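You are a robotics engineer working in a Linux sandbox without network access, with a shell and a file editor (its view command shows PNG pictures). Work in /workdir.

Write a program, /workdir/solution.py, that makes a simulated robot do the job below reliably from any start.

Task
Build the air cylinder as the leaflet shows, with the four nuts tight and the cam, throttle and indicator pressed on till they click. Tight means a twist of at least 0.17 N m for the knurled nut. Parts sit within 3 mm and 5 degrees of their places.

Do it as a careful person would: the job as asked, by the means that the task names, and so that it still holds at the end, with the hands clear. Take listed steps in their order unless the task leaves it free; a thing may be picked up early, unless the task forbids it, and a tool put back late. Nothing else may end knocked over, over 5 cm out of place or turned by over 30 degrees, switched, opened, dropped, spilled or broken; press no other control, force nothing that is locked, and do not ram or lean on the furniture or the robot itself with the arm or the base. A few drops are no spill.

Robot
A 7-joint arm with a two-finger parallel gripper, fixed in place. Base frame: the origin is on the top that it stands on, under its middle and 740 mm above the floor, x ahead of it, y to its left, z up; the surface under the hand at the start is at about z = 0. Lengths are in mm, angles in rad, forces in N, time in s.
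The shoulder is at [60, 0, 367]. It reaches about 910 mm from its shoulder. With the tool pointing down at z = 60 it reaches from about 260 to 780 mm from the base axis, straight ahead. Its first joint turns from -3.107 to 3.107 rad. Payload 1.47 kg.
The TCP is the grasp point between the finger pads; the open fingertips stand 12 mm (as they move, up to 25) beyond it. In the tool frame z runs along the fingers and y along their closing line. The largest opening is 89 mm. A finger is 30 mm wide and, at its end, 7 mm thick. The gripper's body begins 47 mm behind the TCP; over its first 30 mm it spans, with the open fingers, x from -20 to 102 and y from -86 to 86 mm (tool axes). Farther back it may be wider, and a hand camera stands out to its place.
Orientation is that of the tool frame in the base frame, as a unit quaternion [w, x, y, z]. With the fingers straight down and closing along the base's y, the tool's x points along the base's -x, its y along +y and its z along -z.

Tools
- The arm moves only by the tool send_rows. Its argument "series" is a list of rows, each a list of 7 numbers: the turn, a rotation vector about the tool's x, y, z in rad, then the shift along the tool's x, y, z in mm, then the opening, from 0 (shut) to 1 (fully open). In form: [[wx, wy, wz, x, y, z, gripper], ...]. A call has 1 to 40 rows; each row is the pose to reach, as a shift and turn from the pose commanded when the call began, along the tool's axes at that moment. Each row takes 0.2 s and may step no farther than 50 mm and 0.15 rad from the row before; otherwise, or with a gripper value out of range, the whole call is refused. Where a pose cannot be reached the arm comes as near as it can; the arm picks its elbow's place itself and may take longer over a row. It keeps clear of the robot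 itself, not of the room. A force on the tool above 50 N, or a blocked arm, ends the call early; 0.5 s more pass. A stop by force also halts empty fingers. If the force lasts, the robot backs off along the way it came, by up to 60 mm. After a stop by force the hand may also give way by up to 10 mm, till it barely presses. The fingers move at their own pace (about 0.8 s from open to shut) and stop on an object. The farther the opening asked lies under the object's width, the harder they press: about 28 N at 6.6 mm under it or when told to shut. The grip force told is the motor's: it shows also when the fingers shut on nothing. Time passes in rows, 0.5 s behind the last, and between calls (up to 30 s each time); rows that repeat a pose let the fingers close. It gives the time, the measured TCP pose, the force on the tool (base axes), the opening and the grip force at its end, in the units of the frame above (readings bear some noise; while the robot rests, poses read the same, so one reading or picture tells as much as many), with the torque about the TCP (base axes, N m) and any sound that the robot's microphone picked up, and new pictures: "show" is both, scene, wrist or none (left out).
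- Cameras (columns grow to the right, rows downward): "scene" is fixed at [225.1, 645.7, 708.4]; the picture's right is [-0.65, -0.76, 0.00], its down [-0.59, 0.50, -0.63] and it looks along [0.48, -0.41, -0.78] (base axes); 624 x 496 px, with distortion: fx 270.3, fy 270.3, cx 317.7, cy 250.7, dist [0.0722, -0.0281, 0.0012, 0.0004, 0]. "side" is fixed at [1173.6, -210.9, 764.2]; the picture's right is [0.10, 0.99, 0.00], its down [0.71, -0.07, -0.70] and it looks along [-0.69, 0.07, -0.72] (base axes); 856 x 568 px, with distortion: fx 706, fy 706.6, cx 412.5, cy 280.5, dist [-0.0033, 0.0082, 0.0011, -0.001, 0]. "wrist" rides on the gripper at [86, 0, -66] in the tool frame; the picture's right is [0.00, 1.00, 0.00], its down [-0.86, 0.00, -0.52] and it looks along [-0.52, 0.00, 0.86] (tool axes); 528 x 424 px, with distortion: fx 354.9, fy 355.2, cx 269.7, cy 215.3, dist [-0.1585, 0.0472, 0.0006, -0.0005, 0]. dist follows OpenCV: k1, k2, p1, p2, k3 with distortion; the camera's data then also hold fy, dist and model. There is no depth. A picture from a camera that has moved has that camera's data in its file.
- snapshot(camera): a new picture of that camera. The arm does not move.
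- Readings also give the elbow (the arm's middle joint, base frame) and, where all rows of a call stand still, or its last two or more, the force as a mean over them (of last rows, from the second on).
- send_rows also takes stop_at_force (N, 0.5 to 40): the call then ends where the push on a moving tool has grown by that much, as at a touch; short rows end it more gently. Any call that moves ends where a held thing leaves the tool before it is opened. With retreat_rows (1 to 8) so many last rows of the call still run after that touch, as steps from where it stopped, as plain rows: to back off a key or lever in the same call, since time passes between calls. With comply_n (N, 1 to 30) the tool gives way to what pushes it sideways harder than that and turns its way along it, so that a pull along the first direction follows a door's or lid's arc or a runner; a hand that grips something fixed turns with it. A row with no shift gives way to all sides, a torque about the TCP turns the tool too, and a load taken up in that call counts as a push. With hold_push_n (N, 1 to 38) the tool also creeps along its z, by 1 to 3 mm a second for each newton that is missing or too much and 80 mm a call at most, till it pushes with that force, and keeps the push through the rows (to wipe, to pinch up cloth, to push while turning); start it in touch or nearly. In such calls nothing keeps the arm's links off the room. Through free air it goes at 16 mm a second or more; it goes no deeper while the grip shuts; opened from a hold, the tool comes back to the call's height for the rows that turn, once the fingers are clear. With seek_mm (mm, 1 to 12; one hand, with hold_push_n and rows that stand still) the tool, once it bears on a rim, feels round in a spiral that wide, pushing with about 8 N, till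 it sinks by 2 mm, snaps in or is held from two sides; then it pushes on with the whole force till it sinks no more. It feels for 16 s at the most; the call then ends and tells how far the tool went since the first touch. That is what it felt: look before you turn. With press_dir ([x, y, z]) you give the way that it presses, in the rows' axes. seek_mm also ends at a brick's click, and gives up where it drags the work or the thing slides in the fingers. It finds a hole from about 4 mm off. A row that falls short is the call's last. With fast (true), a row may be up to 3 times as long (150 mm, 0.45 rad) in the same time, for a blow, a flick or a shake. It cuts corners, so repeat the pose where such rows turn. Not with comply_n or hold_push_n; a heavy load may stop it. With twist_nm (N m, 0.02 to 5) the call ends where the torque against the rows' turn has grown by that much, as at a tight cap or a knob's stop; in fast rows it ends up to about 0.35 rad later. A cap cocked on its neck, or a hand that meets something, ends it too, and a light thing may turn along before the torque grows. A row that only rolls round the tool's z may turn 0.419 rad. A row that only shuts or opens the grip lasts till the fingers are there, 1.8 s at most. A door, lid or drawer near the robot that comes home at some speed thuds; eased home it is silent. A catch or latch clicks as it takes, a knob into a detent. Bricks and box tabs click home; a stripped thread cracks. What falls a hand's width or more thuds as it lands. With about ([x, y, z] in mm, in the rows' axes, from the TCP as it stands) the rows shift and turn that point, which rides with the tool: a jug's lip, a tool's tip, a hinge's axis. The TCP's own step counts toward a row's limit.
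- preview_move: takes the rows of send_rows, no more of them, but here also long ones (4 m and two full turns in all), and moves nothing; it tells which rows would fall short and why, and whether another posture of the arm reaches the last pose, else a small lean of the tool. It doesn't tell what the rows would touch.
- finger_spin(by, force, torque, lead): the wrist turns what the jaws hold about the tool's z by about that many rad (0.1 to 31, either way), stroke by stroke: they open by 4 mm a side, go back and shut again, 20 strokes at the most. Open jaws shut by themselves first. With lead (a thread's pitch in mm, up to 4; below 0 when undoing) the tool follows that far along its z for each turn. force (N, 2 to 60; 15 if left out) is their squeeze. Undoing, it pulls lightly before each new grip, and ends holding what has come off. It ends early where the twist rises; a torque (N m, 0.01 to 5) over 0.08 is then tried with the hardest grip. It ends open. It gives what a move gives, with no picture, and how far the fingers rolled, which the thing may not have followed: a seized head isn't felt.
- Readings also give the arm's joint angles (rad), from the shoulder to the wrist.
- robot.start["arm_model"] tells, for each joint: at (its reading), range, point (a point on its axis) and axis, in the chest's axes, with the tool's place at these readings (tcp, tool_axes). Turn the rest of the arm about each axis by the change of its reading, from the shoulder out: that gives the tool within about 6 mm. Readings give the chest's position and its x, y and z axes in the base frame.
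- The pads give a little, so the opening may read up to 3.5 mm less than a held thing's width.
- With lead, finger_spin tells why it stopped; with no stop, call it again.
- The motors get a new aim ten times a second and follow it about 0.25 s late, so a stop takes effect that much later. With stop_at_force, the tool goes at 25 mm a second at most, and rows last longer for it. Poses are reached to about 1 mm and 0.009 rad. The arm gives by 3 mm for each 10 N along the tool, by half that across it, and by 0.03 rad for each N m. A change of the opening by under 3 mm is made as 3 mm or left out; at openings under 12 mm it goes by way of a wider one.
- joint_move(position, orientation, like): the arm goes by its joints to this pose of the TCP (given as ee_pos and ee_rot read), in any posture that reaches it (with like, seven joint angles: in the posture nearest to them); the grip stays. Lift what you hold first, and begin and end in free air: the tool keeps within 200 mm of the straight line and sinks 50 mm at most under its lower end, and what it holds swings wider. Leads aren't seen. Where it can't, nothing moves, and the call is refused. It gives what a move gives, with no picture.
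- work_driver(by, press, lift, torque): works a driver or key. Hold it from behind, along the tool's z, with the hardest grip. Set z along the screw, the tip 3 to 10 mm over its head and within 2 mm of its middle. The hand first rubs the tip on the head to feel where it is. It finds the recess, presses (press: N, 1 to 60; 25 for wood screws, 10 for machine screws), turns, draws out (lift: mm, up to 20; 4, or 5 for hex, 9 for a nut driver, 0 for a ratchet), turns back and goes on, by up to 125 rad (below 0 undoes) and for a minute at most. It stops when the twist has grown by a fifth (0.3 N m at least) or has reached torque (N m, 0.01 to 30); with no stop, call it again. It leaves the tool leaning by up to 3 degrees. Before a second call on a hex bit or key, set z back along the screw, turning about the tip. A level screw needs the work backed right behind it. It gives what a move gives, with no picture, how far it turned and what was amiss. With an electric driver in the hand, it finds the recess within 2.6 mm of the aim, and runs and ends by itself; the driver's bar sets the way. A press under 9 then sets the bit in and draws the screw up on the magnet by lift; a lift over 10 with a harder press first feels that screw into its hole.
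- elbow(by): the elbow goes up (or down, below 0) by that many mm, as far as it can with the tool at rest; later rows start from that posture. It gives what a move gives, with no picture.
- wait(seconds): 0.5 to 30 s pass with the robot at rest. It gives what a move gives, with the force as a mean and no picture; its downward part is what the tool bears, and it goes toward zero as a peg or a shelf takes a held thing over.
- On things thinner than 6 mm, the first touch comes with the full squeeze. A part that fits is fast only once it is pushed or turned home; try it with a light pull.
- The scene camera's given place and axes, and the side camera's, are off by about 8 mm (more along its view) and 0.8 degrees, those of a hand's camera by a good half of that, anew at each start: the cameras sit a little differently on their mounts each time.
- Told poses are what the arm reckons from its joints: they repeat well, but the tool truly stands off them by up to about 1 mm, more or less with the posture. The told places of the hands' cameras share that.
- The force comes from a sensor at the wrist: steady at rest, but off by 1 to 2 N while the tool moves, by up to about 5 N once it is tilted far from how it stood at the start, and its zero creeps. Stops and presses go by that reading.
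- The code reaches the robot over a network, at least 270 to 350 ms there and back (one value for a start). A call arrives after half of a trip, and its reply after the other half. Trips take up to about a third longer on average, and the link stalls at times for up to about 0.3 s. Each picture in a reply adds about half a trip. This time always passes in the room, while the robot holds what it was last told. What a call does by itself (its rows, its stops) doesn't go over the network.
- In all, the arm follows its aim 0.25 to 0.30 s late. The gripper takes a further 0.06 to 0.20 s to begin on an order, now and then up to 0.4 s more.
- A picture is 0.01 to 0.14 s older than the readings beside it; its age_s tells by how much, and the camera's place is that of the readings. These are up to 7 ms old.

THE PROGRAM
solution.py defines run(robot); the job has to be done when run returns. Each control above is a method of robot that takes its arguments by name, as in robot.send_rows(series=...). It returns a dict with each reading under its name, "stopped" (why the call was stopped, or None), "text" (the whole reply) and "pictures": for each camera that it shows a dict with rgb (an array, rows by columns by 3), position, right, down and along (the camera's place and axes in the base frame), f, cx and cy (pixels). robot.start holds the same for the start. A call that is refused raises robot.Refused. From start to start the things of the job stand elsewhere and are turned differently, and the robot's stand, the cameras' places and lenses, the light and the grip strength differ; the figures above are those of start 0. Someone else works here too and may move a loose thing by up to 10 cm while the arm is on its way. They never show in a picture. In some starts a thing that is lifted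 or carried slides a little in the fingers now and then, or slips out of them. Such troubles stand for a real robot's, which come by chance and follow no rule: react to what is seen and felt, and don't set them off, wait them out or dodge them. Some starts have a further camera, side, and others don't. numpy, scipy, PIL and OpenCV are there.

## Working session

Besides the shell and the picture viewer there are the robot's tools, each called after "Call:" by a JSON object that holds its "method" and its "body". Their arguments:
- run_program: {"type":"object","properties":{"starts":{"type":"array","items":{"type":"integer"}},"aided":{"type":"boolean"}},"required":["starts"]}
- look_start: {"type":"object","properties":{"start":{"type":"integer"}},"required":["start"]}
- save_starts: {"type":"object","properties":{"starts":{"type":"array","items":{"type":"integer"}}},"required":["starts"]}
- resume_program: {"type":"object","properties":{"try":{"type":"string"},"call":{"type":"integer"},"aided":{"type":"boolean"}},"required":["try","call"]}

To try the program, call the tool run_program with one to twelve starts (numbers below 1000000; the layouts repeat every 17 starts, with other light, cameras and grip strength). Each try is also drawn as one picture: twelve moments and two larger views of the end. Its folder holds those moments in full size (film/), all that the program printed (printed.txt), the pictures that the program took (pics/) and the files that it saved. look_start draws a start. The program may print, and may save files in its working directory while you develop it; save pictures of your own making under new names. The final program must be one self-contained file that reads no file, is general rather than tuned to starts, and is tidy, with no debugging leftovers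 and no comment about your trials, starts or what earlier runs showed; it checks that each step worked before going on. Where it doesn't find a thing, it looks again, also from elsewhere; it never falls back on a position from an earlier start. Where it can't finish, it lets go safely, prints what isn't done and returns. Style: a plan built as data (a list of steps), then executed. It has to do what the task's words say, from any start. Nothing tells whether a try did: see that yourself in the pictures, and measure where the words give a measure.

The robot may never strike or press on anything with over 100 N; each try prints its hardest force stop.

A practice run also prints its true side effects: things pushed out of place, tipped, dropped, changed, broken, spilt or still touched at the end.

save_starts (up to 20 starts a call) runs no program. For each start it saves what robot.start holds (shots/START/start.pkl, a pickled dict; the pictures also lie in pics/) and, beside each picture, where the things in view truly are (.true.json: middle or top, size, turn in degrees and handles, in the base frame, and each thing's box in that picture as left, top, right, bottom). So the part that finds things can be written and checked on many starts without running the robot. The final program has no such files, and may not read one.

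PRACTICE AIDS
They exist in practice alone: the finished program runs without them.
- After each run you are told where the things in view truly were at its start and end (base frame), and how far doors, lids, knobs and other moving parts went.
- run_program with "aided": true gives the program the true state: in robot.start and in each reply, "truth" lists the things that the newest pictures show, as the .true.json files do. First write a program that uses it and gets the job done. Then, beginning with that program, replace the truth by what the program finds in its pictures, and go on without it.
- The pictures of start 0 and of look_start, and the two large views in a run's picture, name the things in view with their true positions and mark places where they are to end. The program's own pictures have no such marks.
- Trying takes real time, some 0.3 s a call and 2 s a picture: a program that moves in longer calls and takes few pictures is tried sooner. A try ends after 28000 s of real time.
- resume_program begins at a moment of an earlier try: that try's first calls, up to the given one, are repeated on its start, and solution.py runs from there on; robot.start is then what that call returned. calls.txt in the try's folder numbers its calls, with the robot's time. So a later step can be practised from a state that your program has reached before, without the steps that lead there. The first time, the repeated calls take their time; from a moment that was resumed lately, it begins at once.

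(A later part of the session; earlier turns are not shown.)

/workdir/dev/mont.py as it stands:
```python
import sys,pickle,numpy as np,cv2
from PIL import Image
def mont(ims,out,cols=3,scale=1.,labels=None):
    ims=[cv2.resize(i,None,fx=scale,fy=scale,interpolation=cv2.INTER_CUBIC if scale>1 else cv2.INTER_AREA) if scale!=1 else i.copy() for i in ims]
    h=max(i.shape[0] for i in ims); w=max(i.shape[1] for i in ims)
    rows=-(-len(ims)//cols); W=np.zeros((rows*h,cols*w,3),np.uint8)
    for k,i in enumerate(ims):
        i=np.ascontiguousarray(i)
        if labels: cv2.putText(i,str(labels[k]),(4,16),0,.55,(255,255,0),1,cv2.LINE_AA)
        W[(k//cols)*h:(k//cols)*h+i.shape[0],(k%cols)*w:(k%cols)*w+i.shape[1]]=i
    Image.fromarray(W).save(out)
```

```bash
cd /workdir && cat src/p7_look.py
```

```text
# ---------------------------------------------------------------- looking

LOOKOUTS = [(420, 0, 480), (560, 0, 450), (340, 0, 560)]    # places of the hand for a look all round
SIDES = [(2.1, 0), (0.6, -0.25), (0, 0.4), (-0.6, -0.25), (-2.1, 0)]    # rolls and pitches for a look from all sides
AROUND = [(0, 0.4), (1.8, 0.2), (-1.8, 0.2)]    # the same for a look at where a thing was
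PERCHES = (7.6, 27.8, 100, 114, 126)    # levels of the assembly on which a fallen part may lie
SEEN_THROUGH = ("barrel", "spring")
SURE = 0.78             # the merit of a sighting that leaves no doubt
GONE = 0.35             # the coverage under which a thing has left its place


class Lookout:
    """Takes the camera to where it has to look, and keeps what is known of the table true to the pictures."""

    def __init__(self, arm, table, planner):
        self.arm, self.table, self.planner = arm, table, planner

    def views_of(self, target, distance, attitudes):
        """Pictures of a point from those of the attitudes (roll, pitch) that the camera can get near to."""
        for roll, pitch in attitudes:
            route = self.planner.viewpoint(target, distance, roll, pitch)
            if route:
                if not self.arm.follow(route, MAX_GAP):
                    raise Trouble("the camera did not get to its viewpoint")
                yield self.arm.look()

    def survey(self):
        """Look all round, find what stands still, calibrate the camera on the base and take stock of the parts."""
        far = []
        for place in LOOKOUTS:
            self.arm.go(hand_pose(place, 0), 40)
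            for yaw in np.linspace(-2.7, 2.7, 7):
                self.arm.go(hand_pose(place, yaw, -0.12), 40)
                far.append(self.arm.look())
            if self.find_fixtures(far):
                break
        else:
            raise Trouble("the base and the leaflet are not to be seen")
        close = list(self.views_of(apply(self.table.base, (0, -15, 65)), 230, SIDES))
        self.calibrate(far, close)
        self.take_stock(far + close)

    def find_fixtures(self, views):
        """Find the table's edges, the leaflet, the wall and the base. True if all of them showed."""
        table, outline = self.table, find_outline(views)
        leaflet = None if outline is None else find_leaflet(views, outline)
        match, base = max((found for view in views for found in bases_in(view)), key=lambda one: one[0], default=(0, None))
        note("fixtures", match)  # DEV
        if leaflet is None or match < 0.45:
            return False
        table.outline, table.base = outline, flat(base)
        table.fixtures = [(PEDESTAL, np.eye(4)), (LEAFLET, leaflet), (WALL, wall_behind(leaflet, outline))]
        return True

    def calibrate(self, far, close):
        """Fit the camera's mount and the pose of the base to the pictures of the base from all sides."""
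        camera, base = self.arm.camera, self.table.base
        sightings = [(view, inverse(view.pose) @ pose) for view in close for match, pose in bases_in(view, base)[:1] if match > 0.45]
        if len(sightings) < 2:
            raise Trouble("the base is not where it seemed to be")
        marks = np.array([(0, 0, 30), (30, 30, 120), (-30, -30, 120), (30, -60, 40), (-50, 50, 0)])
        spread = np.array([5, 5, 8, 0.002, 0.002, 0.002, 20, 20, 0.1])

        def misses(x):
            mount, there = TOLD_MOUNT @ twist(x[:6]), apply(base @ planar(*x[6:]), marks)
            return np.r_[np.ravel([apply(view.tool @ mount @ seen, marks) - there for view, seen in sightings]), x / spread]

        def adopt(x):
            camera.mount, self.table.base = TOLD_MOUNT @ twist(x[:6]), base @ planar(*x[6:])
            return [(view, BASE, self.table.base) for view in far + close]

        found = fit(adopt, least_squares(misses, np.zeros(9), loss="soft_l1").x, spread, (5, 3, 2, 1.5))
        adopt(found.x)
        note("calib", len(sightings), found)  # DEV
        if found.match < 0.35:
            raise Trouble("the pictures of the base do not agree")

    def take_stock(self, views):
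        """Find the loose things, and go looking for those that these pictures do not show."""
        table = self.table
        table.loose = []
        for name, kind in KINDS.items():
            found = find(name, views, table.solids(), self.is_possible, kind.tilts[:1])
            note("stock", name, [(thing.middle.round(), np.round(thing.info, 2)) for thing in found[:kind.count + 1]])  # DEV
            table.loose += (found + [Thing(name, table.base, lost=True) for _ in range(kind.count)])[:kind.count]
        for thing in table.loose:
            if thing.lost:
                self.search(thing, views)

    def is_possible(self, thing):
        """Whether a thing could rest there: on the table, or on the assembly."""
        if apply(thing.pose, thing.kind.shape.corners)[:, 2].min() < 1:
            return self.table.inside(thing.middle) > 0
        return apart(thing.middle, apply(self.table.base, (0, -15, 0))) < 85

    def candidates(self, part, views, near=None):
        """The things of a part's kind that the pictures show, however they lie."""
        def fits(thing):
            return self.is_possible(thing) and (near is None or np.linalg.norm(thing.middle - near) < 60)

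        perches = [level for level in PERCHES if level < part.middle[2] and apart(part.middle, self.table.base[:3, 3]) < 200]
        return find(part.name, views, self.table.solids(), fits, part.kind.tilts, [0, *perches])

    def coverage(self, view, thing, pose):
        """How well a loose thing at a pose covers the patch of its colours in a picture; None if it is hidden."""
        level = round(apply(pose, thing.kind.shape.corners)[:, 2].min())
        return overlap(view, view.clear_of(self.table.solids(without=thing), level), thing.kind, pose)

    def watching(self, views):
        """Hands pictures on, and marks as lost the things that they show to have left their places."""
        for view in views:
            for thing in self.table.loose:
                share = None if thing.lost else self.coverage(view, thing, thing.pose)
                thing.lost |= share is not None and share < GONE
            yield view

    def sightings(self, part, views):
        """The things of a part's kind that show in these pictures and again from close by."""
        examined = []
        for view in views:
            for guess in self.candidates(part, [view])[:2]:
                if sum(apart(guess.middle, spot) < 25 for spot in examined) < 2:
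                    examined.append(guess.middle)
                    roll = 1.2 * (len(examined) % 2) - 0.6
                    close = list(self.views_of(guess.middle, 240, [(roll - 0.9, 0), (roll + 0.9, 0.2)]))
                    found = close and self.candidates(part, [*close, view], guess.middle)
                    note("examined", part.name, guess.middle, guess.info, [(one.middle, round(tilt_of(one.pose), 2), one.info) for one in found])  # DEV
                    yield from found[:1]

    def pursue(self, part, views):
        """Go through pictures till a lost part is surely seen, or else settle for its best sighting."""
        best = None
        for thing in self.sightings(part, views):
            if best is None or thing.merit > best.merit:
                best = thing
            if best.merit > SURE:
                break
        if best:
            part.pose, part.lost = best.pose, False

    def search(self, part, views):
        """Look for a lost part in these pictures, about where it last was, then all over the table.

        Things that it has knocked away on its way are followed, too.
        """
        table, last = self.table, part.middle * (1, 1, 0)
        others = [thing for thing in table.loose if not thing.lost]
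        grid = np.array([(x, y, 0) for x in range(200, 900, 190) for y in range(-800, 900, 190)])
        grid = [spot for spot in grid[Terrain(table.fixtures, 1).height(grid) < 60] if table.inside(spot) > -30]
        grid.sort(key=lambda spot: apart(spot, last))
        tour = (self.views_of(spot, 420, [(roll, 0.3)]) for roll in (0, 2.4) for spot in grid)
        self.pursue(part, self.watching(itertools.chain(views, self.views_of(last, 380, AROUND), *tour)))
        for thing in others:
            if thing.lost:
                note("knocked", thing.name, thing.middle)  # DEV
                self.pursue(thing, self.views_of(thing.middle, 380, AROUND))
                thing.lost = False

    def locate(self, name):
        """The loose part of a kind to be taken next: one that is lost, else the nearest to the base."""
        part = min((thing for thing in self.table.loose if thing.name == name),
                   key=lambda thing: (not thing.lost, apart(thing.middle, self.table.base[:3, 3])))
        if part.lost:
            self.search(part, [self.arm.look()])
        if part.lost:
            raise Trouble(f"the {name} is nowhere to be seen")
        return part

    def spot(self, part, spread):
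        """Correct a part's pose from where the hand is now. False if the picture does not show it about there."""
        view = self.arm.look()
        pose, match = refine(part.kind, part.pose, [view], spread)
        share = self.coverage(view, part, pose)
        note("spot", part.name, pose[:3, 3] - part.pose[:3, 3], round(match, 2), share)  # DEV
        part.lost = match < MIN_MATCH / 2 or share is not None and match + share < MIN_MATCH + MIN_OVERLAP
        if not part.lost:
            part.pose = pose
        return not part.lost

    def track_base(self, view, held=()):
        """Correct the pose of the base, which stands loose, from a close view. False if it is not about there."""
        base, built = self.table.base, self.table.built
        shown = [(BASE, np.eye(4))] + [(CAP, step.seat) for step in built if step.name == "cap"]
        found = fit(lambda x: [(view, shape, base @ planar(*x) @ pose) for shape, pose in shown],
                    (0, 0, 0), (1, 1, 0.003), (5, 3, 2, 1.5), [*self.table.assembly(base)[1:], *held])
        note("base", found)  # DEV
        if found.count > 60 and found.match > 0.35:
            self.table.base = base @ planar(*found.x)
        return found.count <= 60 or found.match > 0.25

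    def refind_base(self):
        """Look at the base from farther off, and follow it to where it stands now."""
        table = self.table
        for view in self.views_of(apply(table.base, (0, -15, 50)), 330, SIDES[1:] + SIDES[:1]):
            sightings = bases_in(view, table.base, table.assembly(np.eye(4))[1:])
            note("refind", [(round(match, 2), (inverse(table.base) @ pose)[:3, 3]) for match, pose in sightings[:2]])  # DEV
            if sightings and sightings[0][0] > 0.45:
                table.base = flat(sightings[0][1])
                self.track_base(view)
                return
        raise Trouble("the base is not to be seen")

    def track_held(self, view, kind, move):
        """The pose of the held part in the tool's frame, for it may have slid in the fingers."""
        there = view.tool @ move.held
        pivot = hand_pose(apply(view.tool, UP * (fingertips(move.width) - 6)), yaw_and_pitch(view.tool)[0])

        def slid(x):
            return pivot @ frame(x[:3], (0, x[3], 0)) @ inverse(pivot) @ there

        def fitted(drop, spread):
            return fit(lambda x: [(view, kind.shape, slid(x))], (0, 0, drop, 0), spread, (5, 3, 2, 1.5))

        still = fitted(0, (0.4, 0.5, 0.4, 0.015))
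        moved = max((fitted(drop, (0.15, 0.5, 4, 0.05)) for drop in (0, 4, 8)), key=lambda one: one.match - 0.015 * abs(one.x[2]))
        shift = np.linalg.norm(view.outline(kind.shape, slid(moved.x)) - view.outline(kind.shape, there), axis=1).mean()
        note("held", still, moved, round(shift, 1))  # DEV
        if moved.match > max(still.match + 0.2, MIN_MATCH) and shift > 3.5:
            return inverse(view.tool) @ slid(moved.x)
        return inverse(view.tool) @ slid(still.x * (0, still.match > MIN_MATCH, 0, 0))

    def is_seated(self, step, views, least, lifts=(0,)):
        """Whether the edges of a step's part show where it belongs, or by a lift above it, in one of the pictures."""
        shape = KINDS[step.name].shape
        others = [other for other in self.table.built if other.name not in SEEN_THROUGH and other is not step]
        for view in views:
            self.track_base(view)
            base = self.table.base
            hiding = [(BASE, base)] + [(KINDS[other.name].shape, base @ other.seat) for other in others]
            for lift in lifts:
                found = fit(lambda x: [(view, shape, shifted(base @ step.seat, x))], (0, 0, lift), (0.7, 0.7, 1.5), (3, 2, 1.5), hiding)
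                note("seated", step.name, found)  # DEV
                if found.count > 20 and found.match > least:
                    return True
        return False

    def views_of_seat(self, step):
        return self.views_of(apply(self.table.base @ step.seat, UP * KINDS[step.name].height), 220, SIDES[1:4])
```

```bash
cd /workdir && cat src/p8_job.py; cat dev/x_drop.py dev/h_rec.py dev/stub.py dev/scan.py
```

```text
# ---------------------------------------------------------------- the job

HOME = np.array([580, 0, 400])  # a place in free air
TRIES = 8               # of one step
HANDLINGS = 7           # how often a part is reached for in one try
NUT_TIPS = 124.5        # the height of the fingertips round a nut
NUT_OPENING = 26.5      # that lets the fingers swing past the cap's boss
NUT_SWING = 2.6         # of the hand, either way from its azimuth
NUT_STROKES, NUT_ROUNDS = 40, 4
NUT_GIVE = 0.35         # a nut that turns farther than this till it meets the cap was loose
SEATED = 0.13           # the twist at which a nut has met the cap
TIGHT = (0.25, 0.21)    # the twist aimed at, and the one that does where the pads slip first; 0.17 is asked for


class Job:
    """The actions that the plan is made of. Each checks its own outcome and raises Trouble if that is amiss."""

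    def __init__(self, robot):
        self.arm = Arm(robot)
        self.table = Table()
        self.planner = Planner(self.arm, self.table)
        self.lookout = Lookout(self.arm, self.table, self.planner)
        self.part = self.move = None    # what the hand holds, and how

    # ---- moving

    def check(self, arrived=True):
        """After a move: the held part is still there, and the arm got where it should."""
        if self.part and ("left the tool" in self.arm.stopped or self.arm.gap < self.move.width - 5):
            part, self.part = self.part, None
            part.pose, part.lost = self.arm.pose @ self.move.held, True
            raise Trouble(f"the {part.name} slipped out")
        if not arrived or "blocked" in self.arm.stopped:
            raise Trouble(f"the arm did not get there: {self.arm.stopped or 'it fell short'}")

    def travel(self, goal, opening=None):
        """Go to a pose, or as near above it as is clear of things."""
        points = self.move.points(self.part.kind) if self.part else EMPTY_HAND
        poses, _ = self.planner.route(self.arm.aim, self.arm.joints, goal, points, self.part)
        self.check(self.arm.follow(poses, opening))

    def feel(self, goal, force=5, step=5.0):
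        """Go gently towards a pose. True if nothing was touched on the way."""
        free = self.arm.go(goal, step, rest=1, stop_at_force=force)
        self.check()
        return free

    def rise(self):
        """Lift the hand straight up till its fingers are above all that stands near."""
        depth = Terrain(self.table.solids(), 10).depth(apply(self.arm.aim, EMPTY_HAND))
        self.arm.go(raised(self.arm.aim, np.clip(depth + 15, 20, 120)), 12)
        self.check(not self.arm.stopped)

    def settle(self):
        """Bring the arm from any posture to the middle of the table, with the camera outwards and the elbow up."""
        arm = self.arm
        _, azimuth, height, roll, _ = arm.kinematics.polar(arm.aim)
        roll = min((roll + k * math.tau for k in (-1, 0, 1)), key=lambda turn: abs(turn + arm.joints[6]))
        arm.go(raised(arm.aim, HOME[2] - height), opening=MAX_GAP)
        start = arm.aim[:3, 3]
        arm.follow([hand_pose(start + (HOME - start) * share, (azimuth + roll) * (1 - share))
                    for share in np.linspace(0, 1, 31)[1:]])
        arm.unfold(hand_pose(HOME, 0))

    def straighten(self):
        """Bring the elbow back up where it has drifted aside, as it does in the course of many moves."""
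        arm, home = self.arm, hand_pose(HOME, 0)
        plain = arm.kinematics.solve(arm.aim)
        if plain is None or np.abs(plain - arm.joints).max() > 0.7:
            arm.follow(self.planner.route(arm.aim, arm.joints, home, EMPTY_HAND)[0])
            self.check(not arm.stopped and arm.pose[2, 3] > HOME[2] - 120)
            arm.unfold(home)

    # ---- handling

    def take(self, part, move):
        """Pick a part up. False if that did not come off, so that it has to be looked at and planned anew."""
        arm, planned = self.arm, part.pose
        part.failed.append(move.pick)
        self.travel(raised(move.entry, 60), MAX_GAP)
        if not self.lookout.spot(part, 3.0):
            return False
        change = part.pose @ inverse(planned)
        if not alike(change @ move.pick, move.pick, 6, 0.15):
            part.failed.pop()
            return False
        move = replace(move, pick=change @ move.pick, entry=change @ move.entry)
        arm.jaws(move.opening)
        if self.feel(move.entry) and (alike(move.entry, move.pick) or self.feel(move.pick)) and self.lookout.spot(part, 2.0):
            held = centred(inverse(arm.pose) @ part.pose) @ inverse(centred(move.held)) @ move.held
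            arm.jaws(0)
            note("H", held[:3, 3], move.held[:3, 3], arm.gap)  # DEV
            if abs(arm.gap - move.width + 1) < 3.5:
                self.part, self.move = part, replace(move, held=held)
                if self.feel(raised(move.pick, 8), 12):
                    self.check(arm.go(raised(move.entry, 22), 8))
                    self.move = replace(self.move, held=self.lookout.track_held(arm.look(), part.kind, self.move))
                    return True
                self.part = None
            arm.jaws(move.opening)
        note("not taken", arm.stopped, arm.gap)  # DEV
        part.lost = True
        arm.go(arm.aim @ inverse(move.pick) @ move.entry, 10)
        self.rise()
        return False

    def put_down(self, place):
        """Leave the held part on the table."""
        self.travel(raised(place, 20))
        if self.feel(raised(place, 5)):
            self.feel(raised(place, -2.5), 3, 1.5)
        part, self.part = self.part, None
        part.pose = rested(part.kind, self.arm.pose @ self.move.held)
        self.arm.jaws(self.move.opening)
        self.rise()

    def insert(self, step):
        """Lower the held part into its place, feeling round for the way in where it catches."""
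        arm, table, lookout, kind = self.arm, self.table, self.lookout, self.part.kind
        yaw = yaw_and_pitch(self.move.place)[0] - heading(table.base[:3, 0])

        def at(height):
            return placing(self.move.held, apply(table.base, (*step.at, height)), heading(table.base[:3, 0]) + yaw)

        def level():
            return (arm.pose @ self.move.held)[2, 3]

        def astray():
            return apart((arm.pose @ self.move.held)[:3, 3], apply(table.base, (*step.at, 0)))

        self.travel(at(step.entry + 20))
        for width in (3, 5, 6):
            self.feel(at(step.entry + 9))
            view = arm.look()
            self.move = replace(self.move, held=lookout.track_held(view, kind, self.move))
            if not lookout.track_base(view, [(kind.shape, view.tool @ self.move.held)]):
                raise Trouble("the base is not where it was")
            if self.feel(at(step.entry + 2.5), 5, 4):
                self.feel(at(step.release - 2), 3.5, 2)
            note("probe", apply(inverse(table.base), (arm.pose @ self.move.held)[:3, 3]), arm.force)  # DEV
            if level() > step.release + 1.8:
                self.feel(at(step.release - 2), 7, 1.2)
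                note("push", apply(inverse(table.base), (arm.pose @ self.move.held)[:3, 3]), arm.force)  # DEV
            if level() > step.release + 1.8:
                arm.seek(width, 8)
                note("seek", apply(inverse(table.base), (arm.pose @ self.move.held)[:3, 3]), arm.force, arm.stopped)  # DEV
                self.check()
            if level() < step.release + 1.8 and astray() < width + 1.5:
                return
            self.check(arm.go(raised(arm.aim, step.entry + 12 - level()), 5))
        raise Trouble(f"the {step.name} does not go in")

    def bring(self, step):
        """Take a step's part, by way of the table where one grasp does not do, and lower it into its place."""
        for _ in range(HANDLINGS):
            part = self.lookout.locate(step.name)
            self.straighten()
            move = self.planner.next_move(part, step)
            note("move", step.name, self.arm.kinematics.polar(move.pick), self.arm.kinematics.polar(move.place), move.final)  # DEV
            if not self.take(part, move):
                continue
            if move.final:
                self.insert(step)
                self.part = None
                self.table.build(part, step)
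                return
            self.put_down(move.place)
        raise Trouble(f"the {step.name} cannot be taken up rightly")

    def let_go(self, spare):
        self.arm.jaws(self.arm.gap + spare)
        self.rise()

    def confirm(self, step):
        """See that a step's part sits in its place."""
        views = itertools.chain([self.arm.look()], self.lookout.views_of_seat(step))
        if not self.lookout.is_seated(step, views, 0.36):
            self.table.unbuild(step)
            raise Trouble(f"the {step.name} is not in its place")

    # ---- nuts

    def round_nut(self, rod, roll):
        """The hand's pose round a nut that is on its rod."""
        middle = apply(self.table.base, (*rod, NUT_TIPS + fingertips(KINDS["nut"].grips[0].width)))
        return hand_pose(middle, heading(middle - self.arm.kinematics.shoulder) + roll)

    def reach_nut(self, rod):
        """Bring the open fingers round a nut, at the sides where there is most room. Gives the hand's roll."""
        outward = heading(apply(self.table.base, (*rod, 0)) - self.table.base[:3, 3])
        roll = (outward - self.arm.kinematics.polar(self.table.base)[1] + 0.5 + QUARTER) % math.pi - QUARTER
        self.travel(raised(self.round_nut(rod, roll), 25), NUT_OPENING + 6)
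        self.lookout.track_base(self.arm.look())
        if not self.feel(self.round_nut(rod, roll)):
            raise Trouble("the hand does not get round the nut")
        return roll

    def run_down(self, rod, most, rolls, speed):
        """Turn the nut between the fingers in strokes between two rolls of the hand, till it meets the cap.

        Tells how far it went, which is most at the most.
        """
        arm, turned = self.arm, 0.0
        for _ in range(NUT_STROKES):
            before = arm.kinematics.polar(arm.aim)[3]
            arm.jaws(0)
            if abs(arm.gap - KINDS["nut"].grips[0].width + 1) > 3.5:
                raise Trouble("there is no nut between the fingers")
            free = arm.roll(min(before - self.planner.utmost_roll(rolls[1]), most - turned), speed, twist_nm=SEATED)
            after = arm.kinematics.polar(arm.aim)[3]
            turned += before - after
            astray = (arm.pose - self.round_nut(rod, after))[:3, 3] * (1, 1, 0)
            if np.linalg.norm(astray) > 1.5:  # the rod has drawn the hand aside, so the base has shifted
                self.table.base = shifted(self.table.base, astray)
            note("stroke", round(turned, 2), astray, arm.force, arm.gap, arm.joints, arm.stopped[:40])  # DEV
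            if "torque grew" in arm.stopped or turned > most - 0.1:
                return turned
            back = self.planner.utmost_roll(rolls[0])
            self.check(free and arm.roll(after - back, opening=NUT_OPENING))
            arm.go(self.round_nut(rod, back), 3)
        raise Trouble("the nut does not come down")

    def tighten_nut(self, rod):
        """Turn a nut till it bears the full twist. True if it does and was no longer loose."""
        roll = self.reach_nut(rod)
        turned = self.run_down(rod, 12, (roll, roll - 1), 0.1)
        if turned > NUT_GIVE:
            self.arm.jaws(NUT_OPENING)
            self.arm.go(self.round_nut(rod, roll))
        tight = any(self.arm.twist_home(torque) for torque in TIGHT)
        note("twist", rod, turned, self.arm.stopped, self.arm.gap)  # DEV
        self.rise()
        return tight and turned < NUT_GIVE

    # ---- the actions of the plan

    def survey(self, step):
        self.settle()
        self.lookout.survey()

    def set_in(self, step):
        if step not in self.table.built:
            self.bring(step)
            self.let_go(12)
        self.confirm(step)

    def screw_on(self, step):
        if step in self.table.built:
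            self.reach_nut(step.at)
        else:
            self.bring(step)
        self.run_down(step.at, step.turn, (NUT_SWING, -NUT_SWING), 0.4)
        self.let_go(5)
        self.confirm(step)

    def tighten(self, step):
        """Tighten the nuts crosswise, so that the cap stays level, till a further round finds them all tight."""
        self.straighten()
        for number in range(NUT_ROUNDS):
            held = [self.tighten_nut(rod) for rod in RODS]
            if number and all(held):
                return
        raise Trouble("the nuts do not stay tight")

    def press_on(self, step):
        """Set a part in and press it home with the shut fingers, till it clicks."""
        arm = self.arm
        if step not in self.table.built:
            self.bring(step)
            self.let_go(12)
        self.confirm(step)
        touch = self.planner.pressing(apply(self.table.base @ step.seat, UP * KINDS[step.name].height))
        self.travel(raised(touch, 15), 0)
        if self.feel(raised(touch, -4), 4, 2):
            self.table.unbuild(step)
            raise Trouble(f"the {step.name} is not in its place")
        note("touch", arm.pose[2, 3] - touch[2, 3], arm.force)  # DEV
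        for force in (28, 36):
            arm.go(raised(arm.aim, -22), 1, stop_at_force=force)
            note("pressed", arm.pose[2, 3] - touch[2, 3], arm.force, arm.clicks)  # DEV
            arm.go(raised(touch, 2), 3)
            if arm.clicks:
                break
        self.rise()
        if not arm.clicks:
            raise Trouble(f"the {step.name} does not click")
        self.confirm(step)

    def stand_back(self, step):
        """Move the hand clear, and see that the parts that show from outside are still in their places."""
        views = list(self.lookout.views_of(apply(self.table.base, (0, -15, 100)), 280, SIDES[::2]))
        self.check(self.arm.go(raised(self.arm.aim, 40)))
        outside = [done for done in self.table.built if done.home > 90 or done.at in PORTS]
        missing = [done.name for done in outside if not self.lookout.is_seated(done, views, 0.3)]
        if missing:
            raise Trouble(f"not seen in place: {', '.join(missing)}")

    # ---- trouble

    def clear_hand(self):
        """Put back what the hand holds, and lift the hand clear."""
        if self.part:
            self.put_down(raised(self.move.entry, self.move.pick[2, 3] - self.move.entry[2, 3]))
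        else:
            self.let_go(8)

    def recover(self, step):
        """Clear the hand, make sure of the base, and see whether a lost part has fallen into its place."""
        table = self.table
        self.clear_hand()
        if step.action is Job.survey:
            return
        self.straighten()
        self.lookout.refind_base()
        for part in table.loose:
            if part.lost and part.name == step.name and apart(part.middle, (table.base @ step.seat)[:3, 3]) < 30:
                if self.lookout.is_seated(step, self.lookout.views_of_seat(step), 0.5, (0, 3, 6)):
                    table.build(part, step)
                    return

    def perform(self, step):
        """Do a step, trying again after trouble. Gives None once it is done, else what went wrong last."""
        trouble, self.arm.clicks = None, 0
        for _ in range(TRIES):
            try:
                if trouble:
                    self.recover(step)
                step.action(self, step)
                return None
            except Trouble as error:
                trouble = error
                note("TROUBLE", trouble)  # DEV
        return trouble


# ---------------------------------------------------------------- the plan

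@dataclass(frozen=True)
class Step:
    """One thing to do. Places are in the frame of the base, and heights are those of the part's foot."""
    action: object
    name: str
    at: tuple = AXIS
    entry: float = 0        # where the part first meets the assembly
    release: float = 0      # where the hand has done lowering it
    home: float = 0
    turn: float = 0         # how far a nut is run down at the most
    needed: bool = True     # by the steps that follow

    @property
    def seat(self):
        return planar(*self.at, 0, self.home)

    def __str__(self):
        return f"{self.action.__name__.replace('_', ' ')}: {self.name}"


PLAN = [
    Step(Job.survey, "table"),
    Step(Job.set_in, "barrel", AXIS, 35, 30, 30),
    Step(Job.set_in, "piston", AXIS, 100, 35, 35),
    Step(Job.set_in, "sleeve", AXIS, 163, 97, 51),
    Step(Job.set_in, "spring", AXIS, 163, 78, 51),
    Step(Job.set_in, "cap", AXIS, 163, 95, 95),
    # The first nut stops just short of the cap, which it would tip if it bore on it alone.
    Step(Job.screw_on, "nut", RODS[0], ROD_TOP, 120, 114, turn=35.5),
    *(Step(Job.screw_on, "nut", rod, ROD_TOP, 120, 114, turn=50) for rod in RODS[1:]),
    Step(Job.tighten, "nuts"),
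    Step(Job.set_in, "bush", AXIS, 163, 116, 116),
    Step(Job.press_on, "cam", AXIS, 163, 154, 153, needed=False),
    Step(Job.press_on, "throttle", THROTTLE_PORT, PORT_TOP, 37, 32, needed=False),
    Step(Job.press_on, "indicator", INDICATOR_PORT, PORT_TOP, 37, 32, needed=False),
    Step(Job.stand_back, "cylinder"),
]


def run(robot):
    job, undone = Job(robot), list(PLAN)
    for step in PLAN:
        trouble = job.perform(step)
        note("DONE", str(step), trouble)  # DEV
        if trouble is None:
            undone.remove(step)
            continue
        print(f"Gave up on '{step}': {trouble}.")
        for _ in range(2):
            with contextlib.suppress(Trouble):
                job.clear_hand()
        if step.needed:
            break
    print("Not done: " + "; ".join(map(str, undone)) if undone else "The air cylinder is built.")
# practice only: lets parts go on the way, to exercise the recovery
LIMIT_S, LIMIT_CALLS = 3300, 1800
TRIES = 3
PLAN = [replace(s, turn=min(s.turn, 0), needed=s.name in ('table','barrel','piston','cap')) for s in PLAN if s.name not in ('nuts','cylinder')]
_rng = None; _dropped = set(); _cur = [None]
_travel = Job.travel
def travel(self, goal, opening=None):
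    global _rng
    _rng = _rng or np.random.default_rng(int(abs(self.table.base[0, 3]) * 1000))
    if self.part and id(self.part) not in _dropped:
        _dropped.add(id(self.part)); NOTES.append('')
        if _rng.random() < (0.35 if self.part.name in ('barrel','piston','cap') else 1):
            arm = self.arm; poses, _ = self.planner.route(arm.aim, arm.joints, goal, self.move.points(self.part.kind), self.part)
            k = int(_rng.integers(0, max(min(len(poses) - 3, 14), 1))); poses = poses[:k + 5]; rows = [arm.row(p) for p in poses]
            for r in rows[k:]: r[6] = min((self.move.width + 14) / MAX_GAP, 1)
            arm.command(arm.robot.send_rows, series=rows); arm.aim = arm.pose; arm.jaws(0)
            note('DROP', self.part.name, arm.pose[:3, 3], k, len(poses))
            arm.stopped = 'the held thing left the tool'; self.check()
    _travel(self, goal, opening)
Job.travel = travel
def screw_on(self, step):
    if step not in self.table.built: self.bring(step)
    self.run_down(step.at, 10, (NUT_SWING, -NUT_SWING), 0.4); self.let_go(5)
PLAN = [replace(s, action=screw_on, home=118) if s.name == 'nut' else s for s in PLAN]
_perform = Job.perform
def perform(self, step):
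    trouble = _perform(self, step)
    if trouble and step.name in KINDS:
        part = min((t for t in self.table.loose if t.name == step.name), key=lambda t: id(t) not in _dropped, default=None)
        if part and part.lost: self.table.loose.remove(part)
        elif part: self.table.loose.remove(part); self.table.fixtures.append((part.kind.shape, part.pose))
    return trouble
Job.perform = perform


# ---- development harness
import pickle as _pk, time as _tm, traceback as _tb
REPLAY = None
LIMIT_S, LIMIT_CALLS = 3000, 1200
class Watchdog(BaseException): pass
class Rec:
    def __init__(s, robot):
        s._r = robot; s.Refused = robot.Refused; s.start = robot.start; s.old = []; s.t0 = _tm.time(); s.n = 0; s.t = 0
        if REPLAY:
            old = _pk.load(open(f'/workdir/runs/{REPLAY[0]}/rec.pkl', 'rb')); k = 0
            for e in old:
                if isinstance(e[2], dict):
                    for p in e[2].get('pictures', {}).values():
                        if 'png' in p: p['rgb'] = cv2.imdecode(np.frombuffer(p['png'], np.uint8), 1)
                s.old.append(e)
                if len(s.old) > 1 and isinstance(e[2], dict): k += 1
                if k == REPLAY[1]: break
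            s.start = s.old.pop(0)[2]
        s.log = [('start', {}, s.start)]
    def __getattr__(s, name):
        def call(**kw):
            if _tm.time() - s.t0 > LIMIT_S or s.n > LIMIT_CALLS: raise Watchdog()
            if s.old:
                was, kw0, o = s.old.pop(0)
                assert was == name, f'replay differs at {s.n + 1}: {was} vs {name}'
                if isinstance(o, str):
                    s.log.append((name, kw0, o)); raise s.Refused(o)
                kw = kw0
            else:
                try: o = getattr(s._r, name)(**kw)
                except s.Refused as e:
                    s.log.append((name, kw, 'REFUSED ' + str(e))); raise
            s.n += 1; s.t = o.get('t', s.t); s.log.append((name, kw, o)); return o
        return call
    def save(s):
        for _, _, o in s.log:
            if isinstance(o, dict):
                for p in o.get('pictures', {}).values():
                    if not isinstance(p['rgb'], bytes): p['png'] = p.get('png') or cv2.imencode('.png', p['rgb'])[1].tobytes(); p['rgb'] = b''
        _pk.dump(s.log, open('rec.pkl', 'wb'))
np.set_printoptions(precision=2, suppress=True, linewidth=200)

ROBOT=None; NOTES=[]
def note(tag,*a):
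    R=ROBOT; NOTES.append(f'[{R.n} t={R.t:.0f} rt={_tm.time()-R.t0:.0f} cpu={_tm.process_time()-R.c0:.0f}] '+' '.join(map(str,(tag,*a))))
    if tag in('TROUBLE',): print(NOTES[-1][:160])
def tname(t): return t['name'].split()[-1]
def lasttruth():
    return next((e[2].get('truth',[]) for e in ROBOT.log[::-1] if isinstance(e[2],dict) and e[0]=='snapshot'),[])
_run=run
def run(robot):
    global ROBOT
    ROBOT=Rec(robot); ROBOT.c0=_tm.process_time()
    try: _run(ROBOT)
    except BaseException: _tb.print_exc(); NOTES.append(_tb.format_exc())
    open('notes.txt','w').write('\n'.join(NOTES)+'\n'); print(f'calls {ROBOT.n} t {ROBOT.t:.0f} rt {_tm.time()-ROBOT.t0:.0f}')
    ROBOT.save()
import sys,glob,re; sys.path.insert(0,'/workdir/dev')
from rv import load
import numpy as np
for d in sorted(glob.glob(f'/workdir/runs/{sys.argv[1]}*')):
    L=load(d.split('/')[-1]); out=[]; heard={}
    F=max((np.linalg.norm(o['force']),k) for k,(n,kw,o) in enumerate(L) if isinstance(o,dict) and 'force' in o)
    for k,(n,kw,o) in enumerate(L):
        if isinstance(o,str): out.append(f'{k} {o[:80]}'); continue
        t=o.get('text','')
        if 'leant' in t or 'blocked' in (o.get('stopped') or ''): out.append(f'{k} LEANT')
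        if o.get('heard'): heard.setdefault(o['heard'][:40],[]).append(k)
    N=open(d+'/notes.txt').read()
    print(d.split('/')[-1],'maxF',round(F[0]),F[1],out,heard,{w:N.count('] '+w) for w in('seek','push','not taken','knocked','examined','ease','TROUBLE','twist') if '] '+w in N},'joint_move',sum(n=='joint_move' for n,_,_ in L))
```

```bash
cd /workdir && ls runs | tail -30; grep -n -E "DROP nut|examined nut|spot nut|TROUBLE|move nut" runs/026_start248/notes.txt | cut -c1-330 | head -50; cat dev/rv.py; cat dev/data.py | head -60
```

```text
024_start215
024_start216
024_start217
024_start218
024_start219
024_start220
025_start223
025_start224
025_start225
025_start226
025_start227
025_start230
025_start231
025_start233
025_start234
025_start235
025_start236
025_start237
026_start238
026_start239
026_start241
026_start243
026_start244
026_start245
026_start246
026_start247
026_start248
026_start249
026_start252
026_start254
40:[72 t=156 rt=132 cpu=16] TROUBLE the piston slipped out
62:[109 t=230 rt=199 cpu=22] TROUBLE the sleeve slipped out
84:[150 t=316 rt=263 cpu=26] TROUBLE the spring slipped out
105:[189 t=397 rt=324 cpu=31] TROUBLE the cap slipped out
119:[224 t=465 rt=371 cpu=35] TROUBLE the cap slipped out
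134:[250 t=520 rt=412 cpu=40] move nut [266.73  -0.64  32.16   0.     0.  ] [411.95  -0.72 152.16  -0.72   0.  ] True
135:[252 t=524 rt=414 cpu=40] spot nut [-0.31  0.15 -0.  ] 0.67 0.860165593376265
136:[255 t=533 rt=418 cpu=40] spot nut [ 0.25 -0.31 -0.  ] 0.01 0.0
138:[262 t=543 rt=429 cpu=43] examined nut [ 315.4  -129.45    8.5 ] [1.09 0.84 0.72 1.  ] [(array([ 315.3 , -129.35,    8.5 ]), 0.0, array([1.2 , 0.85, 0.7 , 3.  ]))]
139:[264 t=551 rt=434 cpu=43] move nut [286.07  -0.47  32.16   0.     0.  ] [411.95  -0.72 152.16  -0.72   0.  ] True
140:[266 t=554 rt=437 cpu=43] spot nut [-0.16  0.22 -0.  ] 0.79 0.8639705882352942
141:[269 t=563 rt=442 cpu=43] spot nut [-0.19 -0.23 -0.  ] 0.74 0.8866002214839425
145:[275 t=574 rt=450 cpu=43] DROP nut [ 366.4 -251.1  184.1] 7 12
146:[275 t=574 rt=450 cpu=43] TROUBLE the nut slipped out
161:[290 t=599 rt=476 cpu=50] examined nut [363.72 -15.38   8.5 ] [0.81 0.6  0.61 1.  ] [(array([362.46, -18.61,  10.9 ]), 1.57, array([1.04, 0.73, 0.73, 3.  ]))]
163:[290 t=599 rt=479 cpu=52] move nut [302.93  -0.06  27.1   -0.99   0.  ] [410.   -0.3  27.1   0.    0. ] False
164:[292 t=610 rt=484 cpu=53] spot nut [ 0.27 -0.28 -0.  ] 0.86 0.9212034383954155
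165:[295 t=620 rt=489 cpu=53] spot nut [0.08 0.12 0.  ] 0.58 0.6637525218560861
168:[304 t=635 rt=511 cpu=53] move nut [410.8   -0.25  28.48  -1.62   1.05] [427.58  -0.3   31.29   0.    -0.52] False
169:[306 t=640 rt=515 cpu=54] spot nut [-2.14  0.6   0.  ] 0.65 0.8713235294117647
170:[309 t=650 rt=519 cpu=54] spot nut [ 0.5   0.02 -0.  ] 0.82 0.6132095378771892
173:[320 t=673 rt=536 cpu=54] move nut [409.92  -0.3   32.16   0.     0.  ] [412.45  -0.72 152.16  -0.73   0.  ] True
174:[322 t=675 rt=538 cpu=54] spot nut [-0.88  0.09 -0.  ] 0.71 0.845662100456621
175:[325 t=684 rt=541 cpu=54] spot nut [ 0.74 -0.29 -0.  ] 0.67 0.9142610943558811
185:[346 t=728 rt=583 cpu=55] move nut [253.1   -0.4   32.16   0.     0.  ] [422.44  -0.9  152.16  -0.54   0.  ] True
186:[348 t=731 rt=585 cpu=55] spot nut [ 0.04  0.   -0.  ] 0.76 0.8445454545454546
187:[351 t=740 rt=591 cpu=55] spot nut [ 0.37 -0.1  -0.  ] 0.74 0.9035554609325102
191:[357 t=752 rt=600 cpu=55] DROP nut [ 322.7 -330.8  209.4] 13 18
192:[357 t=752 rt=600 cpu=55] TROUBLE the nut slipped out
207:[374 t=781 rt=627 cpu=62] examined nut [ 315.45 -322.04   39.28] [0.51 0.44 0.64 1.  ] [(array([ 315.45, -322.04,   39.28]), 1.57, array([0.51, 0.44, 0.64, 1.  ]))]
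208:[378 t=796 rt=639 cpu=65] examined nut [ 333.72 -363.86  108.71] [0.51 0.5  0.42 1.  ] []
209:[384 t=810 rt=649 cpu=68] examined nut [ 272.28 -263.57   18.55] [0.5  0.58 0.35 1.  ] [(array([ 327.86, -234.12,    8.5 ]), 0.0, array([0.94, 0.75, 0.43, 2.  ]))]
210:[386 t=818 rt=653 cpu=69] move nut [355.55  -0.72  32.16   2.4   -0.39] [410.08  -0.36  32.16   0.    -0.39] False
211:[388 t=823 rt=657 cpu=69] spot nut [ 0.09  2.35 -0.  ] 0.67 0.784037558685446
212:[391 t=832 rt=661 cpu=69] spot nut [ 0.24 -1.5   0.  ] 0.24 None
215:[400 t=851 rt=674 cpu=69] move nut [409.19  -0.36  32.16   0.     0.  ] [423.47  -0.9  152.16  -0.52   0.  ] True
216:[402 t=853 rt=676 cpu=69] spot nut [-0.2   0.22 -0.  ] 0.51 0.7998137802607076
217:[405 t=862 rt=682 cpu=69] spot nut [ 0.08  0.16 -0.  ] 0.26 0.758471965495995
225:[420 t=892 rt=704 cpu=70] TROUBLE there is no nut between the fingers
228:[425 t=903 rt=713 cpu=70] TROUBLE there is no nut between the fingers
230:[429 t=908 rt=715 cpu=71] move nut [185.98   0.06  30.72   0.    -0.26] [408.95  -0.36  30.72   0.    -0.26] False
231:[431 t=912 rt=718 cpu=71] spot nut [ 0.11 -0.04 -0.  ] 0.73 0.8019075568598679
232:[434 t=922 rt=723 cpu=71] spot nut [ 0.51  0.3  -0.  ] 0.59 0.8224690840494655
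236:[440 t=932 rt=729 cpu=71] DROP nut [350.5 -41.4  63.1] 2 7
237:[440 t=932 rt=729 cpu=71] TROUBLE the nut slipped out
240:[449 t=949 rt=741 cpu=73] examined nut [273.47 -30.73   8.5 ] [0.9  0.65 0.8  1.  ] [(array([273.07, -30.08,   8.5 ]), 3.14, array([1.07, 0.75, 0.74, 3.  ]))]
241:[449 t=949 rt=751 cpu=83] move nut [214.86  -0.14  28.55   0.    -0.13] [409.79  -0.36  28.55   0.    -0.13] False
242:[451 t=965 rt=758 cpu=83] spot nut [ 0.16  0.02 -0.  ] 0.72 0.809153713298791
243:[454 t=975 rt=763 cpu=83] spot nut [ 0.03  0.07 -0.  ] 0.6 0.866539359219181
246:[463 t=990 rt=783 cpu=91] move nut [406.43  -0.33  29.51  -1.22   0.92] [419.39  -0.39  30.65  -0.97  -0.35] False
import sys,pickle,cv2,numpy as np
sys.path.insert(0,'/workdir/dev')
from mont import mont
def load(run): return pickle.load(open(f'/workdir/runs/{run}/rec.pkl','rb'))
def pic(o,cam='wrist'):
    p=dict(o['pictures'][cam])
    if 'png' in p: p['rgb']=cv2.imdecode(np.frombuffer(p['png'],np.uint8),1)
    return p
if __name__=='__main__':
    import glob
    run=glob.glob(f'/workdir/runs/{sys.argv[1]}*')[0].split('/')[-1]
    L=load(run); ks=[int(k) for k in sys.argv[2].split(',')]
    cols=int(sys.argv[3]) if len(sys.argv)>3 else 3
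    sc=float(sys.argv[4]) if len(sys.argv)>4 else 1
    mont([pic(L[k][2])['rgb'] for k in ks],'/workdir/v/m.png',cols,sc,ks)
"""Offline views of recorded runs, with a calibrated mount and the truth."""
import sys,os,pickle,glob,time
sys.path.insert(0,'/workdir/dev')
from rv import load,pic,mont
SRC=os.environ.get('SRC','p1_geom p2_shape p3_view p4_find p5_arm p6_plan p7_look p8_job').split()
for n in SRC: exec(compile(open(f'/workdir/src/{n}.py').read(),f'/workdir/src/{n}.py','exec'))
np.set_printoptions(precision=2,suppress=True,linewidth=200)
def note(*a): pass
RUNS=['016_start0','016_start3']+[f'018_start{s}' for s in (102,*range(104,115))]
def tname(t): return t['name'].split()[-1]
def tpose(t):
    x,y,_=t['centre']; P=planar(x,y,math.radians(t['yaw']))
    if tname(t)=='base': return P@planar(0,15)
    if tname(t)=='leaflet': return P@planar(0,-96)
    k=KINDS[tname(t)]; tilt=math.radians(min(k.tilts,key=lambda d:abs(d-t['tilt'])))
    return k.resting((x,y,t['foot_top_z'][0] if t['foot_top_z'][0]>3 else 0),math.radians(t['yaw']),tilt)
def shots(run):
    """light list of (k, picture with png, tcp, gap, truth), and the start"""
    f=f'/workdir/cache/{run}_s.pkl'
    if os.path.exists(f): return pickle.load(open(f,'rb'))
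    L=load(run); out=[]
    for k,(n,kw,o) in enumerate(L):
        if not isinstance(o,dict): continue
        if 'ee_pos' in o: last=o
        if n=='snapshot': out.append((k,o['pictures']['wrist'],np.array(last['ee_pos']),last['finger_gap'],o.get('truth')))
    start={k:v for k,v in L[0][2].items() if k!='pictures'}
    pickle.dump((out,start),open(f,'wb')); return out,start
def views(run,n=None,calibrated=True,cam=None):
    cam=cam or Camera()
    if calibrated: cam.mount=mount_of(run)[0]
    for s in shots(run)[0][:n]:
        p=dict(s[1]); p['rgb']=cv2.imdecode(np.frombuffer(p['png'],np.uint8),1)
        v=cam.view(p,s[2],s[3]); v.k=s[0]; v.truth=s[4]; v.rgb=p['rgb']; v.gap=s[3]
        yield v
class R_: pass
def mkjob(run):
    r=R_(); r.start=shots(run)[1]; return Job(r)
def mount_of(run): return pickle.load(open(f'/workdir/cache/{run}_mount.pkl','rb'))
PAL=dict(table=(0,70,0),glass=(0,200,255),blue=(0,0,255),teal=(0,255,170),red=(255,0,0),yellow=(255,255,0),orange=(255,128,0),bronze=(150,80,60),grey=(140,140,140),dark=(110,0,130),white=(255,255,255))
def labels(v):
    o=np.zeros_like(v.rgb)
    for c,col in PAL.items(): o[v.shows(c)]=col
    return o
```

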